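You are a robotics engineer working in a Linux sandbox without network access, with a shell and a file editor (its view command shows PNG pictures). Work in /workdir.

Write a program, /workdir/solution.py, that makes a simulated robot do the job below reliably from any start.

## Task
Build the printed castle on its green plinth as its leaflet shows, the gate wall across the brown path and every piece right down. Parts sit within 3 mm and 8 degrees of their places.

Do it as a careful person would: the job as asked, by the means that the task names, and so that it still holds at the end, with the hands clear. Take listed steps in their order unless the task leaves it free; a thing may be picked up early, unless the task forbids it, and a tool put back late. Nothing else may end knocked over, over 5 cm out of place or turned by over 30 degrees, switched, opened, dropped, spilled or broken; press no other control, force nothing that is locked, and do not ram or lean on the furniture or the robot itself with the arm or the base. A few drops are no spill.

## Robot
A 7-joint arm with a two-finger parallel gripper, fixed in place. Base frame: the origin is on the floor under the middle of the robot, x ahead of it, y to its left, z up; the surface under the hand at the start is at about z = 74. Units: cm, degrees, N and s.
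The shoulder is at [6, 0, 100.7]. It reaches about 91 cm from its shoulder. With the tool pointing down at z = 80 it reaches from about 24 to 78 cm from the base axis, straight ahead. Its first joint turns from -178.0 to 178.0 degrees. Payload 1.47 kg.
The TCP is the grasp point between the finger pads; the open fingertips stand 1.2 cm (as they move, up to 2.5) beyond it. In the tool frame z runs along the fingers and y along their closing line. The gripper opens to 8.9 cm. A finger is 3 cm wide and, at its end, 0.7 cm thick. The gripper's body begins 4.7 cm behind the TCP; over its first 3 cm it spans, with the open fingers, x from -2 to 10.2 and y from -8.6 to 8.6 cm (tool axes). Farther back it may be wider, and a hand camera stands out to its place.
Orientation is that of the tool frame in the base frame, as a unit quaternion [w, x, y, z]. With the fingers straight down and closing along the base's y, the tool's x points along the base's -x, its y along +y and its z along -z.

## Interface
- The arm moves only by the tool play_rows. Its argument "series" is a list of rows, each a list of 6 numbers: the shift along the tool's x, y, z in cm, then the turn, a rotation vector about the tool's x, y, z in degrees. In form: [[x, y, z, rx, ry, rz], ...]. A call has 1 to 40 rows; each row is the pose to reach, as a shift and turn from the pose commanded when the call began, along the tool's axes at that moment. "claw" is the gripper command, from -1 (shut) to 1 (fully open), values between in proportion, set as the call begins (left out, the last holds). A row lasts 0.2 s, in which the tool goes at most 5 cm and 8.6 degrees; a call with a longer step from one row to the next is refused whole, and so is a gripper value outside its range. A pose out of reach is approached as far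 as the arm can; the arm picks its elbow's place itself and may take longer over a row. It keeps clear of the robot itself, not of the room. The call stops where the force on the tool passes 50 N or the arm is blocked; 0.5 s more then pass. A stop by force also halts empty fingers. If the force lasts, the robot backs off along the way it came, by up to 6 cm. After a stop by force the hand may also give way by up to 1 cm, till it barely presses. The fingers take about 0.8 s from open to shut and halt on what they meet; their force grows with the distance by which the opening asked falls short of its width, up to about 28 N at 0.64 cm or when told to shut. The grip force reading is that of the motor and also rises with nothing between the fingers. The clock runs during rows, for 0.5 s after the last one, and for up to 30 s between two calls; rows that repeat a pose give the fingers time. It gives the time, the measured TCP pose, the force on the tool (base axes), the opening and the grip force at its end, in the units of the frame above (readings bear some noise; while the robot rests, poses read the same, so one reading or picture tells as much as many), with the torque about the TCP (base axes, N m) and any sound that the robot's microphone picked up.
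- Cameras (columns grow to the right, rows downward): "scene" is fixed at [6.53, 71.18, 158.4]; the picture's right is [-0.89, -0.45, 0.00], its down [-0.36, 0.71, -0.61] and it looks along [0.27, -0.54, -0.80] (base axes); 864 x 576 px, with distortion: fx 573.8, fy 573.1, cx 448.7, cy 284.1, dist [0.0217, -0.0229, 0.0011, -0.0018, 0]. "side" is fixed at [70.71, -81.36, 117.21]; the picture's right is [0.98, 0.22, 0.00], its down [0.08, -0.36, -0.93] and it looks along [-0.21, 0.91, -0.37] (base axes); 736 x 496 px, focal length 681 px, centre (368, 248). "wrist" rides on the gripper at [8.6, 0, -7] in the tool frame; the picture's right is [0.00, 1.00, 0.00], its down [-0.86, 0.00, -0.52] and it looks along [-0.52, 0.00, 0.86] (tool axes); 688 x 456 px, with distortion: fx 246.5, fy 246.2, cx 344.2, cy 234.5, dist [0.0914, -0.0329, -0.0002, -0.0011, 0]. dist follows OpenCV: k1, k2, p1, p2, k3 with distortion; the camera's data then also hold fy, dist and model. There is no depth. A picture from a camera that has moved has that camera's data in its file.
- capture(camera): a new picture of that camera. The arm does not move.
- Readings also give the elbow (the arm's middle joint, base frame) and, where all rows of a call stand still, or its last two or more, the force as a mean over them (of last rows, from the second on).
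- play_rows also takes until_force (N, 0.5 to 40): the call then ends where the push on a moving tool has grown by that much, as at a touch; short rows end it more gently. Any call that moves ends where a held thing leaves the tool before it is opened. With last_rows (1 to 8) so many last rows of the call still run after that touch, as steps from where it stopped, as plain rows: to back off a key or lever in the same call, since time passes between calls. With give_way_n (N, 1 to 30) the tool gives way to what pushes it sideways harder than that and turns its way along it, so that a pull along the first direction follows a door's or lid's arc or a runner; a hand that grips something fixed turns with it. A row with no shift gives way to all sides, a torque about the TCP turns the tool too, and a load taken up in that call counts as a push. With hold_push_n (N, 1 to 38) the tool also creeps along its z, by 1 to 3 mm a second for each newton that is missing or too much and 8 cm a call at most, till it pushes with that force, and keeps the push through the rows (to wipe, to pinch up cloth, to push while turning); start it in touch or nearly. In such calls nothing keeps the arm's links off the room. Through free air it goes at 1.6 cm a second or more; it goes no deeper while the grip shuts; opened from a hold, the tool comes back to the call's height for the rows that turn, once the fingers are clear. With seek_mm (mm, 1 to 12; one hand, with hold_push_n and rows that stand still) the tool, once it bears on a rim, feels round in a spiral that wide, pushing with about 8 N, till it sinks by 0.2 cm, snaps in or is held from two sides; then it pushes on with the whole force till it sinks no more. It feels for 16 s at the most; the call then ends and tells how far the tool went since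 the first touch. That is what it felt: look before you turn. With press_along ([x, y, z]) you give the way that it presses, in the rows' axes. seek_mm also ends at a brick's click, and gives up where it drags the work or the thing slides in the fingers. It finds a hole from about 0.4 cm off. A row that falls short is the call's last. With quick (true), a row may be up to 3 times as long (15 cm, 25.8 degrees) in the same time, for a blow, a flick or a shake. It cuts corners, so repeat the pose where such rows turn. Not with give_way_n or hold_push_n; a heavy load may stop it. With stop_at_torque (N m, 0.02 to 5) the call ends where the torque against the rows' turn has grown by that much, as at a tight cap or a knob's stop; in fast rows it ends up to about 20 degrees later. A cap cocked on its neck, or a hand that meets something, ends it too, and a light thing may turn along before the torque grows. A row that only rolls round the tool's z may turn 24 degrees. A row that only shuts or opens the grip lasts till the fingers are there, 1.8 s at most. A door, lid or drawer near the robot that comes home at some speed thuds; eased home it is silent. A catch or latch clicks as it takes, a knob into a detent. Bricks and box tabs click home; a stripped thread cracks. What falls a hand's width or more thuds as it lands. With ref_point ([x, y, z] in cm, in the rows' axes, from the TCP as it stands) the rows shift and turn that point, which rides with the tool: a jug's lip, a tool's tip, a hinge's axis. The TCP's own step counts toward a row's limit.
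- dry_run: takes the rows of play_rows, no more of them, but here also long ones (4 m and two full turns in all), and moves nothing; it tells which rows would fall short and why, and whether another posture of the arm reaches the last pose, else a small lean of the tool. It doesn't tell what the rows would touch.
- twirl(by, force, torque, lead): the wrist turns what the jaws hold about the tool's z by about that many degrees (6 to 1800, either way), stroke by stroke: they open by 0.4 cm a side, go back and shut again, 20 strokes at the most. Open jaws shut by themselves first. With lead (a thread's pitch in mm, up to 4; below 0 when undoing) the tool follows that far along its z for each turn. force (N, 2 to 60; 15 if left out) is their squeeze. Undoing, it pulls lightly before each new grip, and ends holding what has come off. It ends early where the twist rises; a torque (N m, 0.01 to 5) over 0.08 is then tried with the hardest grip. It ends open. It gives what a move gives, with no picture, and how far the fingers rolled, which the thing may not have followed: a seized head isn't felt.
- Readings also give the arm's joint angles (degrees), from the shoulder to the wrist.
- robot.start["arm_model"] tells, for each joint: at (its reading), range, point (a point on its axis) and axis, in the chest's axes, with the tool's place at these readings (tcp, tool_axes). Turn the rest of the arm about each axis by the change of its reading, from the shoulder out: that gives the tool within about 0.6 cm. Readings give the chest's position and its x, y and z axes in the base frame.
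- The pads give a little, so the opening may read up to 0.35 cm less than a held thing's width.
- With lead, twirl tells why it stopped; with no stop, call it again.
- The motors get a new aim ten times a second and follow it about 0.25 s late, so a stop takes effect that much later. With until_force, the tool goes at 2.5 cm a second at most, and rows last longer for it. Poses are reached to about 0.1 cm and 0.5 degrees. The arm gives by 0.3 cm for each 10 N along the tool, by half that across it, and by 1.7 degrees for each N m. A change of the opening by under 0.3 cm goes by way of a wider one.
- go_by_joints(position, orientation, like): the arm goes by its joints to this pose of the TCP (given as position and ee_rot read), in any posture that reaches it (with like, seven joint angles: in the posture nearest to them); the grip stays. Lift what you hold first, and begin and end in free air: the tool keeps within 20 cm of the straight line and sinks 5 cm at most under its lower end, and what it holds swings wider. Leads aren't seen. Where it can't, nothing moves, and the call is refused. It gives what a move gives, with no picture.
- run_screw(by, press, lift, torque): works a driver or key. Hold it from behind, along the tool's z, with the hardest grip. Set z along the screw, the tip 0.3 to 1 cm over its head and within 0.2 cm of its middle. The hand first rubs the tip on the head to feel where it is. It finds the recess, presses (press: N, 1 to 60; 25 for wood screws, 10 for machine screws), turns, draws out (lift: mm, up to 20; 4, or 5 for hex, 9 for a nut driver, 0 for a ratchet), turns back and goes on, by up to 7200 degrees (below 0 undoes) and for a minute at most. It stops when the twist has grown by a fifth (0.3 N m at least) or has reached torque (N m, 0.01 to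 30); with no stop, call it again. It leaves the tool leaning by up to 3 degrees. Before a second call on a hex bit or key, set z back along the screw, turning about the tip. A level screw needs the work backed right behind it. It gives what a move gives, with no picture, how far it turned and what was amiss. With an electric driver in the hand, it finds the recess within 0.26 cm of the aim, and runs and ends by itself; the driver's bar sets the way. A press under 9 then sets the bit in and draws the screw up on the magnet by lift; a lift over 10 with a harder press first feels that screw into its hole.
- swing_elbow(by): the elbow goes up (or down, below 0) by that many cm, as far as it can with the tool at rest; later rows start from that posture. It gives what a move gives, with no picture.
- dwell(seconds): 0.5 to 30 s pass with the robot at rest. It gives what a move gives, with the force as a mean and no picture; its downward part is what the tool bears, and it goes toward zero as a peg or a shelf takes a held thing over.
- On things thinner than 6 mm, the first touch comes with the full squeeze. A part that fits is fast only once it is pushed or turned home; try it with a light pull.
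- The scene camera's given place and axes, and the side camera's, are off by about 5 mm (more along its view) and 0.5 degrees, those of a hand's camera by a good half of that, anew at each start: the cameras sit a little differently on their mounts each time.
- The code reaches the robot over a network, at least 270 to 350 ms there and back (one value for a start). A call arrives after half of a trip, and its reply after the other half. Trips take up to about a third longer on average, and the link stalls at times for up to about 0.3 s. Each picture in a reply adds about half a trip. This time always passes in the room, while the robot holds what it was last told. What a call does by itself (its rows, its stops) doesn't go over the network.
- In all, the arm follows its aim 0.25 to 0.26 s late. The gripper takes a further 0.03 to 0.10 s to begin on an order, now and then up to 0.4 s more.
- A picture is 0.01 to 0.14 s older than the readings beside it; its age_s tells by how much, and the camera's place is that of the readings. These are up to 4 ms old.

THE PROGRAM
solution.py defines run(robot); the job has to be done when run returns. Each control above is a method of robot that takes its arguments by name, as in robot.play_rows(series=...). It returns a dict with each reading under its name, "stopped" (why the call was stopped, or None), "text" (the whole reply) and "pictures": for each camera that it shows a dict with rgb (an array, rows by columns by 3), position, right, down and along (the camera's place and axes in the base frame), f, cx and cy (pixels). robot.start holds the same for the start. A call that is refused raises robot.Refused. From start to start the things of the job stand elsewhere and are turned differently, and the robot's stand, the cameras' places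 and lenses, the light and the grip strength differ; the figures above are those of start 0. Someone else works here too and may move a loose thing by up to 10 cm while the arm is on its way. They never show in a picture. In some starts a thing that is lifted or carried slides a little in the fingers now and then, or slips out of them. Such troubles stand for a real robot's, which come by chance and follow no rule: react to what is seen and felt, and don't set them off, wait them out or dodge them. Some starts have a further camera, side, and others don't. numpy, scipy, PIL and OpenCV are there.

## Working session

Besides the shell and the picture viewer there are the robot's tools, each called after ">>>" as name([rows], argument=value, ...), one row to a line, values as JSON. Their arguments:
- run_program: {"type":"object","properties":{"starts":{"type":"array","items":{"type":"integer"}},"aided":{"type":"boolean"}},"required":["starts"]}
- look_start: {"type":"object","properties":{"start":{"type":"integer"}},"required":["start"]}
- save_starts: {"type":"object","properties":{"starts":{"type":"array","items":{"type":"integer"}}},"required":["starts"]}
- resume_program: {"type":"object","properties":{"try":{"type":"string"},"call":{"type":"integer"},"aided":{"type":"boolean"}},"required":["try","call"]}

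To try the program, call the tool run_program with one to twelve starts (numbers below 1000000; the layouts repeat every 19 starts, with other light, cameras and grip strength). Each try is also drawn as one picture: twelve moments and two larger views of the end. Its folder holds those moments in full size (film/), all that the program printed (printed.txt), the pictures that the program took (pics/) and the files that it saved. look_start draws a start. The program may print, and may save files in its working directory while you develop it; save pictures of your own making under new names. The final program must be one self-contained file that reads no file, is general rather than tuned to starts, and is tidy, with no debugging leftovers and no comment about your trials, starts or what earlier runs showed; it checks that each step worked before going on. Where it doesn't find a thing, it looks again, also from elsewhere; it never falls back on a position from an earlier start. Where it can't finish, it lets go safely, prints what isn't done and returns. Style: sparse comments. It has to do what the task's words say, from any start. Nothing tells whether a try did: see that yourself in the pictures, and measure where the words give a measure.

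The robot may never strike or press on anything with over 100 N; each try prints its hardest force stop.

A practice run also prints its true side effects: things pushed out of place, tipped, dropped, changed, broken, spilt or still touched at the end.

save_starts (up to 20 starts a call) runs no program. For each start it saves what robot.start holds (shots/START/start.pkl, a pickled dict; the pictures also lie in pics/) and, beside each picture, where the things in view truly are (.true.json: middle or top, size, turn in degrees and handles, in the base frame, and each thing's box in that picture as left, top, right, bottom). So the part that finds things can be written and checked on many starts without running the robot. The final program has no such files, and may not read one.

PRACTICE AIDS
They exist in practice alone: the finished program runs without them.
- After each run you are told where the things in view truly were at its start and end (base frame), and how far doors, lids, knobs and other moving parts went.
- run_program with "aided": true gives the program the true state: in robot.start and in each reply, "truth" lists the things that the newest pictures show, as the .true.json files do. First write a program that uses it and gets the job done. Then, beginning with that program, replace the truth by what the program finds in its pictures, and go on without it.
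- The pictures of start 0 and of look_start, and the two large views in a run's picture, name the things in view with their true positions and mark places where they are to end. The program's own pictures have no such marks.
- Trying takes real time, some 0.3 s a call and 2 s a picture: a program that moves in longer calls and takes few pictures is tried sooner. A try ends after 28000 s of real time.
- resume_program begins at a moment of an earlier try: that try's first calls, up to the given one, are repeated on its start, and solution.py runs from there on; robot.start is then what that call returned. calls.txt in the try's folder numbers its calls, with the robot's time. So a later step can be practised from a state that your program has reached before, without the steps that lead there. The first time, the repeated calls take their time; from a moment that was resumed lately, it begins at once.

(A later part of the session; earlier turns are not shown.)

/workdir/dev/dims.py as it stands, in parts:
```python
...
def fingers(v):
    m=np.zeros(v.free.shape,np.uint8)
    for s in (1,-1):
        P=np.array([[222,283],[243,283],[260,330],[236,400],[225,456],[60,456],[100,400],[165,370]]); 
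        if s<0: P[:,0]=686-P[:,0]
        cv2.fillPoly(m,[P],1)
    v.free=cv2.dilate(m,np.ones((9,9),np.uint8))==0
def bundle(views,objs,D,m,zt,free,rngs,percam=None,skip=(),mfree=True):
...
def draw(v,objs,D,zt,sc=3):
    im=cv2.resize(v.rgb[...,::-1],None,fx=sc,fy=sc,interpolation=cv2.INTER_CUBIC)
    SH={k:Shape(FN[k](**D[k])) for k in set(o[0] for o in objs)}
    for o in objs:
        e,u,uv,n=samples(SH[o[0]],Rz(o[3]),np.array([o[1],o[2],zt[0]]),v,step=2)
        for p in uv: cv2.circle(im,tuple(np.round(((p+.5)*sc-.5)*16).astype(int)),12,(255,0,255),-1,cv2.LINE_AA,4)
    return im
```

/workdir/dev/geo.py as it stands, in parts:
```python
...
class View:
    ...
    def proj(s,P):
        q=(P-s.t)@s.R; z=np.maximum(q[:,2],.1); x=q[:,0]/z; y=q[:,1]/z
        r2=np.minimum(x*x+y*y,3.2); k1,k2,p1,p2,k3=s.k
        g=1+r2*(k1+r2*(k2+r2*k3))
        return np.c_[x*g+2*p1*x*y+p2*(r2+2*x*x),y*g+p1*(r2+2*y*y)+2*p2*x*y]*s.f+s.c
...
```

View /workdir/v/a.jpg

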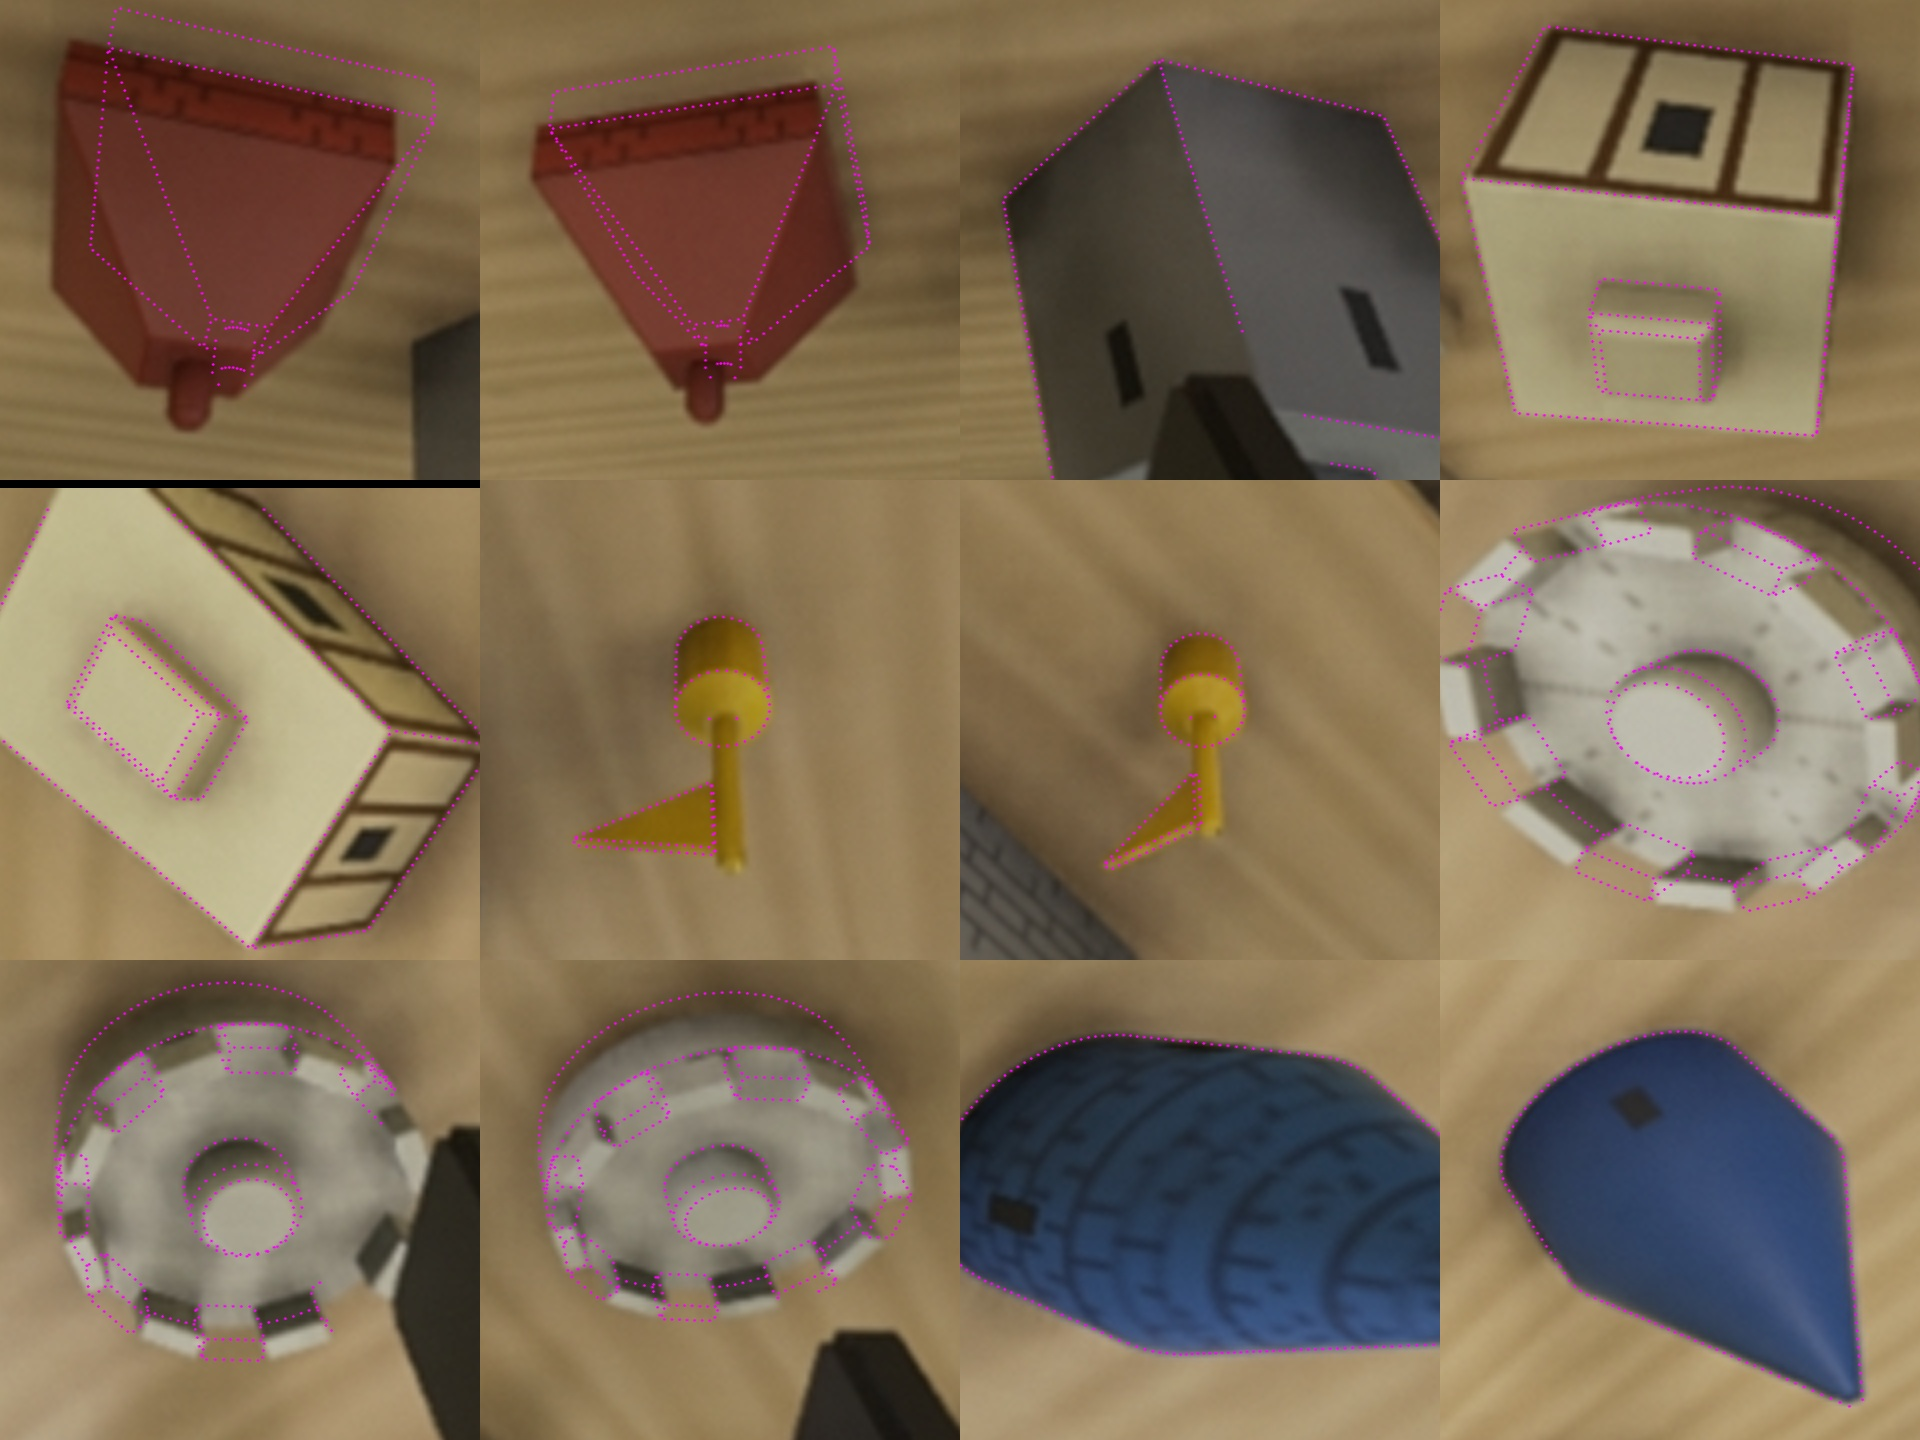

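```bash
cd /workdir; cat > /tmp/t2.py <<'EOF'
exec(open('/workdir/dev/dims.py').read())
objs,D,m,zt,pc,L=pickle.load(open('/tmp/f4.pkl','rb'))
views=[View(o['pictures']['wrist']) for o in L]
for v in views: fingers(v)
for o in objs:
    if o[0]=='batt': o[3]-=22.5
objs[7]=['roof',84.6,-2.85,43]
D['roof'].update(a=2.5,h=1.,b=.7,h2=3.8,ph=.9); D['batt'].update(r0=2.2,h0=.7); D['flag'].update(top=5.,h2=1.8); D['turret'].update(rt=.15,top=6.)
D['plinth'].update(h=1.6,ph=1.)
bundle(views,objs,D,m,zt,{},[5,4,3,3],pc,mfree=False)
fr={'batt':['r','h','p','ph','mr','mt','mw','mh','r0','h0'],'turret':['r','h','rt'],'roof':['a','h','b','h2','p','ph'],'flag':['r','h','h2','p','z0','z1','l','zt'],'keep':['a','h','p','ph'],'storey':['a','h','p','ph']}
bundle(views,objs,D,m,zt,fr,[4,4,3,3,3,2,2,2,2,1.5,1.5,1.5],pc,mfree=False)
print([[o[0]]+[round(float(x),2) for x in o[1:]] for o in objs])
for k in fr: print(k,{a:round(float(b),3) for a,b in D[k].items()})
pickle.dump((objs,D,m,zt,pc,L),open('/tmp/f5.pkl','wb'))
T=[]
for j,vi in [(7,27),(7,26),(7,11),(10,19),(11,20),(12,20),(13,21),(13,0)]:
    v=views[vi]; o=objs[j]; c=v.proj(np.array([[o[1],o[2],75.5]]))[0].astype(int)
    im=cv2.copyMakeBorder(draw(v,[o],D,zt,4),300,300,300,300,0); T.append(im[c[1]*4+60:c[1]*4+540,c[0]*4+60:c[0]*4+540])
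cv2.imwrite('v/a.jpg',np.vstack([np.hstack(T[i:i+4]) for i in (0,4)]))
# rectify leaflet panels
o=pickle.load(open('runs/004_start0/log.pkl','rb'))[0]; v=View(o['pictures']['wrist'])
im=v.rgb[...,::-1]
a=cv2.resize(im[80:185,120:340][::-1,::-1],None,fx=8,fy=8,interpolation=cv2.INTER_LANCZOS4)
cv2.imwrite('v/b.jpg',a)
EOF
python3 /tmp/t2.py | tail -8
```

```text
1.5 rms 0.305 inl 0.76 [-0.058 -0.285 -0.168] [ 0.22 -0.03  0.17] [74.]
[['plinth', 52.64, 18.69, -44.99], ['tower', 57.81, 33.92, -142.04], ['tower', 39.63, 48.27, -68.95], ['tower', 48.51, 40.96, -90.51], ['wall', 64.38, -8.8, 126.72], ['wall', 68.6, -2.75, 124.27], ['wall', 74.92, 11.96, 79.0], ['roof', 84.75, -3.1, 43.23], ['keep', 81.43, 5.7, 9.8], ['storey', 78.03, -22.91, 22.37], ['flag', 59.54, -12.51, 43.08], ['batt', 31.25, 44.05, -144.04], ['batt', 27.11, 30.77, 111.62], ['batt', 35.91, 34.38, 120.12], ['batt', 32.72, 56.22, -173.59], ['turret', 33.15, 22.45, 100.13], ['turret', 15.71, 31.49, 57.61], ['turret', 19.38, 47.33, -73.78], ['turret', 8.62, 37.21, -129.01]]
batt {'r': 2.716, 'h': 1.53, 'p': 0.811, 'ph': 0.77, 'c': 0.15, 'mr': 2.457, 'mt': 0.185, 'mw': 0.487, 'mh': 2.2, 'r0': 2.173, 'h0': 0.632}
turret {'r': 1.785, 'h': 2.435, 'top': 6.0, 'rt': 0.121}
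roof {'a': 2.604, 'h': 1.094, 'b': 0.822, 'h2': 3.952, 'p': 0.348, 'ph': 0.845, 'c': 0.12}
flag {'r': 0.737, 'h': 1.583, 'h2': 1.7, 'p': 0.191, 'top': 5.0, 'z0': 3.351, 'z1': 4.665, 'l': 2.178, 'zt': 4.02, 't': 0.07}
keep {'a': 2.588, 'h': 6.567, 'p': 1.002, 'ph': 0.814, 'c': 0.15}
storey {'a': 2.315, 'h': 3.71, 'p': 0.791, 'ph': 0.798, 'c': 0.15}
```

View /workdir/v/a.jpg

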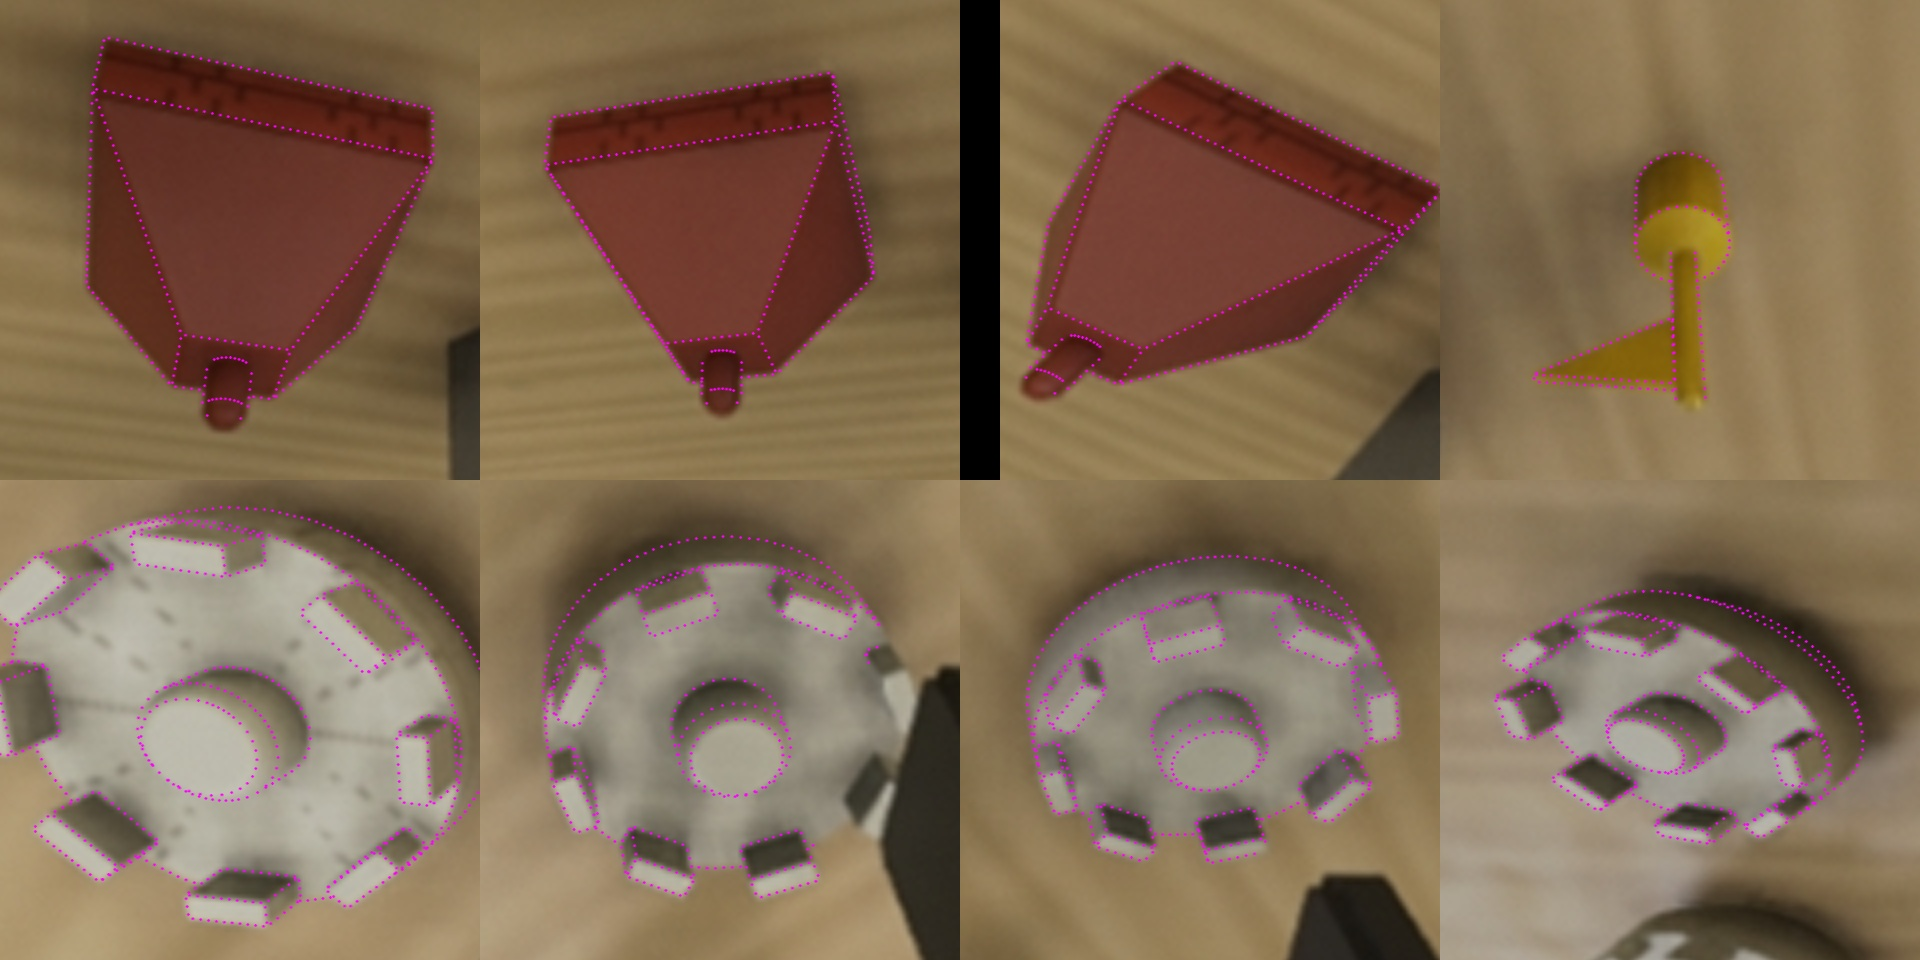

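View /workdir/v/b.jpg

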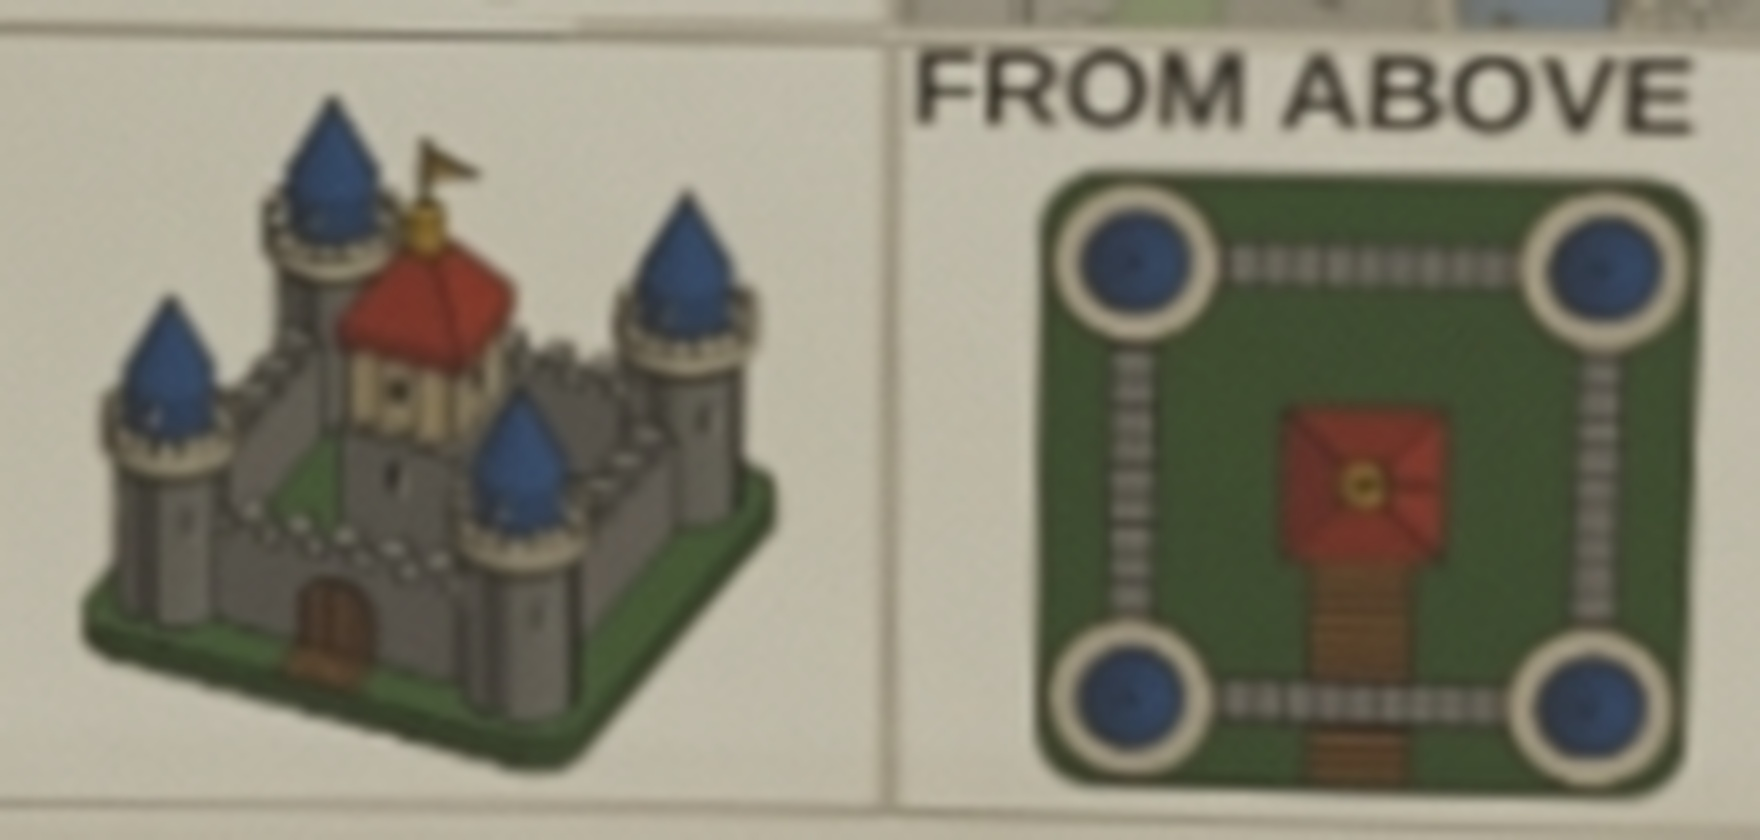

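```bash
cd /workdir; mkdir -p dev/src; cat > dev/src/a_head.py <<'EOF'
"""Builds the printed castle on its plinth, step by step as its leaflet shows.

The hand camera finds the parts by colour and shape and measures them by fitting
their edges. Units are cm, degrees and N.
"""
import itertools

import cv2
import numpy as np
from scipy.spatial.transform import Rotation

TABLE_Z = 74.0
UP = np.array([0.0, 0.0, 1.0])


# ---------------------------------------------------------------- geometry

def rot(vector):
    """Rotation matrix of a rotation vector in degrees."""
    return cv2.Rodrigues(np.radians(np.asarray(vector, float)))[0]


def rotvec(R):
    return Rotation.from_matrix(R).as_rotvec(degrees=True)


def rot_z(angle):
    return rot([0, 0, angle])


def wrap(angle, period=360.0):
    return (angle + period / 2) % period - period / 2


def heading(v):
    return float(np.degrees(np.arctan2(v[1], v[0])))


def along(angle, length=1.0):
    return rot_z(angle)[:, 0] * length


class Pose:
    def __init__(self, R=None, t=(0, 0, 0)):
        self.R = np.eye(3) if R is None else R
        self.t = np.array(t, float)

    def __mul__(self, other):
        return Pose(self.R @ other.R, self.R @ other.t + self.t)

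    def __call__(self, points):
        return np.asarray(points, float) @ self.R.T + self.t

    def local(self, points):
        return (np.asarray(points, float) - self.t) @ self.R

    def inv(self):
        return Pose(self.R.T, -self.t @ self.R)

    def shifted(self, d):
        return Pose(self.R, self.t + d)

    def raised(self, dz):
        return self.shifted(UP * dz)

    def at_height(self, z):
        return self.raised(z - self.t[2])

    @property
    def yaw(self):
        return heading(self.R[:, 0] if abs(self.R[2, 0]) < 0.8 else np.cross(self.R[:, 1], UP))

    @property
    def tilt(self):
        return float(np.degrees(np.arccos(np.clip(self.R[2, 2], -1, 1))))


def flat(x, y, z, yaw=0.0):
    return Pose(rot_z(yaw), [x, y, z])


def tool_axes(yaw, pitch=0.0):
    """Fingers down, the camera's side towards yaw; a positive pitch raises the camera."""
    return rot_z(yaw) @ np.diag([1.0, -1.0, -1.0]) @ rot([0, pitch, 0])


def tool_angles(R):
    yaw = heading(R[:, 1]) + 90
    return yaw, float(np.degrees(np.arctan2(R[:, 2] @ along(yaw), -R[2, 2])))


EOF
cat > dev/src/e_arm.py <<'EOF'
# ---------------------------------------------------------------- arm

class Trouble(Exception):
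    """A step did not go as planned."""


class Kinematics:
    """The arm's joints in the posture with the elbow up."""

    def __init__(self, start):
        model = start["arm_model"]
        chest = Pose(np.array(start["chest axes"], float).T, start["chest position"])
        self.at = np.array(model["at"], float)
        self.range = np.array(model["range"], float)
        self.points = chest(model["point"])
        self.axes = np.array(model["axis"], float) @ chest.R.T
        self.axes /= np.linalg.norm(self.axes, axis=1)[:, None]
        self.tool = chest * Pose(np.array(model["tool_axes"], float).T, model["tcp"])
        self.shoulder = self.points[0]

    def forward(self, q):
        R, t, points, axes = np.eye(3), np.zeros(3), [], []
        for point, axis, turn in zip(self.points, self.axes, q - self.at):
            points.append(R @ point + t)
            axes.append(R @ axis)
            step = rot(axis * turn)
            t = t + R @ (point - step @ point)
            R = R @ step
        return Pose(R, t) * self.tool, np.array(points), np.array(axes)

    def azimuth(self, point):
        return heading(point - self.shoulder)

    def solve(self, goal, seed=None):
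        """Joint angles for a tool pose, with a margin to all limits, or None."""
        if seed is None:
            az = self.azimuth(goal.t - 24 * goal.R[:, 2])
            seed = [az, 10, 0, 100, 0, 70, wrap(az - tool_angles(goal.R)[0])]
        q = np.array(seed, float)
        free = [0, 1, 3, 4, 5, 6]
        for _ in range(25):
            pose, points, axes = self.forward(q)
            error = np.r_[goal.t - pose.t, 30 * cv2.Rodrigues(goal.R @ pose.R.T)[0].ravel()]
            if np.linalg.norm(error) < 0.1:
                inside = (q > self.range[:, 0] + 9).all() and (q < self.range[:, 1] - 9).all()
                return q if inside and 34 < q[3] < 165 and q[5] > 8 else None
            J = np.vstack([np.cross(axes, pose.t - points).T, 30 * axes.T])[:, free]
            step = np.degrees(np.linalg.solve(J.T @ J + np.eye(6), J.T @ error))
            q[free] += step * min(1.0, 30 / np.abs(step).max())
        return None


class Arm:
    def __init__(self, robot):
        self.robot = robot
        self.kin = Kinematics(robot.start)
        self.read(robot.start)

    def read(self, reply):
        w, x, y, z = reply["ee_rot"]
        self.pose = Pose(Rotation.from_quat([x, y, z, w]).as_matrix(), reply["position"])
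        self.joints = np.array(reply["joint angles"], float)
        self.opening = reply["opening"]
        self.force = np.array(reply["contact_force"], float)
        self.stopped = reply["stopped"]
        self.reply = reply

    def play(self, poses, opening=None, **options):
        """Runs through tool poses, one a row; returns why it stopped, or None."""
        if opening is not None:
            options["claw"] = float(np.clip(2 * opening / FULL_OPENING - 1, -1, 1))
        poses = list(poses)
        while poses:
            back = self.pose.inv()
            rows = []
            for pose in poses[:40]:
                step = back * pose
                turn = rotvec(step.R)
                if np.linalg.norm(turn) > 160:
                    break
                rows.append([float(v) for v in (*step.t, *turn)])
            goal, poses = poses[len(rows) - 1], poses[len(rows):]
            self.read(self.robot.play_rows(series=rows, **options))
            trace("play", len(rows), goal.t, self.pose.t - goal.t, options, self.reply)
            options.pop("claw", None)
            if self.stopped:
                return self.stopped
            miss = goal.inv() * self.pose
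            if np.linalg.norm(miss.t) > 1.5 or np.linalg.norm(rotvec(miss.R)) > 5:
                return "fell short"
        return None

    def line(self, start, goal, step=4.0):
        turn = rotvec(goal.R @ start.R.T)
        count = int(max(1, np.ceil(np.linalg.norm(goal.t - start.t) / step),
                        np.ceil(np.linalg.norm(turn) / 7.5)))
        return [Pose(rot(turn * s) @ start.R, start.t + (goal.t - start.t) * s)
                for s in np.arange(1, count + 1) / count]

    def move(self, *goals, step=4.0, settle=1, **options):
        poses = [self.pose]
        for goal in goals:
            poses += self.line(poses[-1], goal, step)
        return self.play(poses[1:] + poses[-1:] * settle, **options)

    def grip(self, opening, rows=3):
        return self.play([self.pose] * rows, opening)

    def jump(self, goal):
        """Goes by the joints to a pose in free air, into the elbow-up posture."""
        q = self.kin.solve(goal)
        if q is None:
            return False
        x, y, z, w = Rotation.from_matrix(goal.R).as_quat()
        try:
            self.read(self.robot.go_by_joints(
                position=[float(v) for v in goal.t], orientation=[float(v) for v in (w, x, y, z)],
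                like=[float(v) for v in q]))
        except self.robot.Refused as why:
            trace("refused", why)
            return False
        trace("jump", goal.t, q, self.reply)
        return np.abs(self.joints - q).max() < 45


EOF
cat > dev/trace.py <<'EOF'
import pickle as _pickle, time as _time
_T0 = _time.time()
def _fmt(a):
    if isinstance(a, dict) and "ee_rot" in a:
        extra = [l for l in a["text"].split("\n") if not l.startswith(("time", "position", "ee_rot", "contact_force", "torque", "opening", "gripper_force", "joint", "elbow", "chest"))]
        return "t=%.1f F=%s op=%.2f g=%.0f q=%s stop=%s %s" % (a["time"], a["contact_force"], a["opening"], a["gripper_force"], np.round(a["joint angles"]).astype(int).tolist(), a["stopped"], extra or "")
    if isinstance(a, Pose):
        return "<%.2f %.2f %.2f yaw %.1f tilt %.1f>" % (*a.t, a.yaw, a.tilt)
    if isinstance(a, np.ndarray):
        return str(np.round(a.astype(float), 2).tolist())
    if isinstance(a, (float, np.floating)):
        return "%.2f" % a
    if isinstance(a, (list, tuple)):
        return "[" + " ".join(_fmt(x) for x in a) + "]"
    return str(a)
_LOG = []
def trace(*args):
    if args[0] == "pickle":
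        _pickle.dump(args[2], open(args[1] + ".pkl", "wb"))
        return
    with open("trace.txt", "a") as f:
        print("%4.0f" % (_time.time() - _T0), *[_fmt(a) for a in args], file=f)

EOF
cat > dev/e3.py <<'EOF'
FULL_OPENING = 8.87
def run(robot):
    arm = Arm(robot)
    k = arm.kin
    log = []
    def cap(tag):
        o = robot.capture(camera='wrist')
        log.append(dict(tag=tag, pic=o['pictures']['wrist'], state={a: b for a, b in arm.reply.items() if a != 'pictures'}))
    def sweep(az):
        return Pose(tool_axes(az, 22), k.shoulder * [1, 1, 0] + along(az, 47) + UP * 105)
    arm.move(arm.pose.at_height(108))
    az0 = k.azimuth(arm.pose.t)
    ok = arm.jump(Pose(tool_axes(az0), k.shoulder * [1, 1, 0] + along(az0, 42) + UP * 108))
    print('jump', ok)
    azs = np.arange(-50, 101, 21.)
    if az0 > 25: azs = azs[::-1]
    for az in azs:
        a0 = k.azimuth(arm.pose.t)
        n = int(abs(az - a0) / 10) + 1
        print(az, arm.move(*[sweep(a) for a in np.linspace(a0, az, n + 1)[1:]]))
        cap('sweep')
    pl = [t for t in robot.start['truth'] if 'plinth' in t['name']][0]
    c = np.array(pl['centre']); az = k.azimuth(c)
    arm.move(sweep(az))
    for rel, pitch, dist in ((-135, 0, 22), (-45, -8, 24), (0, 28, 21), (45, 0, 19), (135, 12, 22)):
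        R = tool_axes(az + rel, pitch)
        p = c - (R @ [-0.517, 0, 0.856]) * dist - R @ [8.6, 0, -7]
        y0 = tool_angles(arm.pose.R)[0]; r0 = wrap(y0 - az)
        mid = Pose(tool_axes(az + (r0 + rel) / 2, pitch), (arm.pose.t + p) / 2)
        print(p, arm.move(mid, Pose(R, p))); cap('plinth')
    trace('pickle', 'log', log)
EOF
cat dev/src/a_head.py dev/trace.py dev/src/e_arm.py dev/e3.py > solution.py; python3 - <<'EOF'
exec(open('/workdir/solution.py').read())
import pickle
k=Kinematics(pickle.load(open('/workdir/shots/0/start.pkl','rb')))
p=Pose(tool_axes(0, 22), k.shoulder * [1, 1, 0] + along(0, 47) + UP * 105)
print(k.solve(p), p([8.6,0,-7]), p([-1.5,0,1.2]))
for rel, pitch, dist in ((-135, 0, 22), (-45, -8, 24), (0, 28, 21), (45, 0, 19), (135, 12, 22)):
  for c in ([40,0,75.3],[65,0,75.3]):
    R = tool_axes(rel, pitch)
    p = c - (R @ [-0.517, 0, 0.856]) * dist - R @ [8.6, 0, -7]
    print(p.round(1),k.solve(Pose(R,p)) is not None)
EOF
```

```text
[-1.36428322e-02 -1.80693722e+01  0.00000000e+00  1.29265290e+02
  3.24723935e-03  4.68027794e+01 -2.32937271e-02] [ 58.341535     0.         114.71190369] [ 52.04875213   0.         103.32546948]
[38.  -2.  87.1] True
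[63.  -2.  87.1] True
[44.  -4.  88.2] True
[69.  -4.  88.2] True
[36.8  0.  86.1] False
[61.8  0.  86.1] False
[40.9  0.9 84.6] True
[65.9  0.9 84.6] True
[39.8  0.2 87.5] True
[64.8  0.2 87.5] True
```

```bash
cd /workdir; sed -i 's/(0, 28, 21), (45, 0, 19), (135, 12, 22)/(0, 14, 23), (45, -10, 21), (135, 12, 22)/' dev/e3.py; cat dev/src/a_head.py dev/trace.py dev/src/e_arm.py dev/e3.py > solution.py
```

```text
(no output)
```

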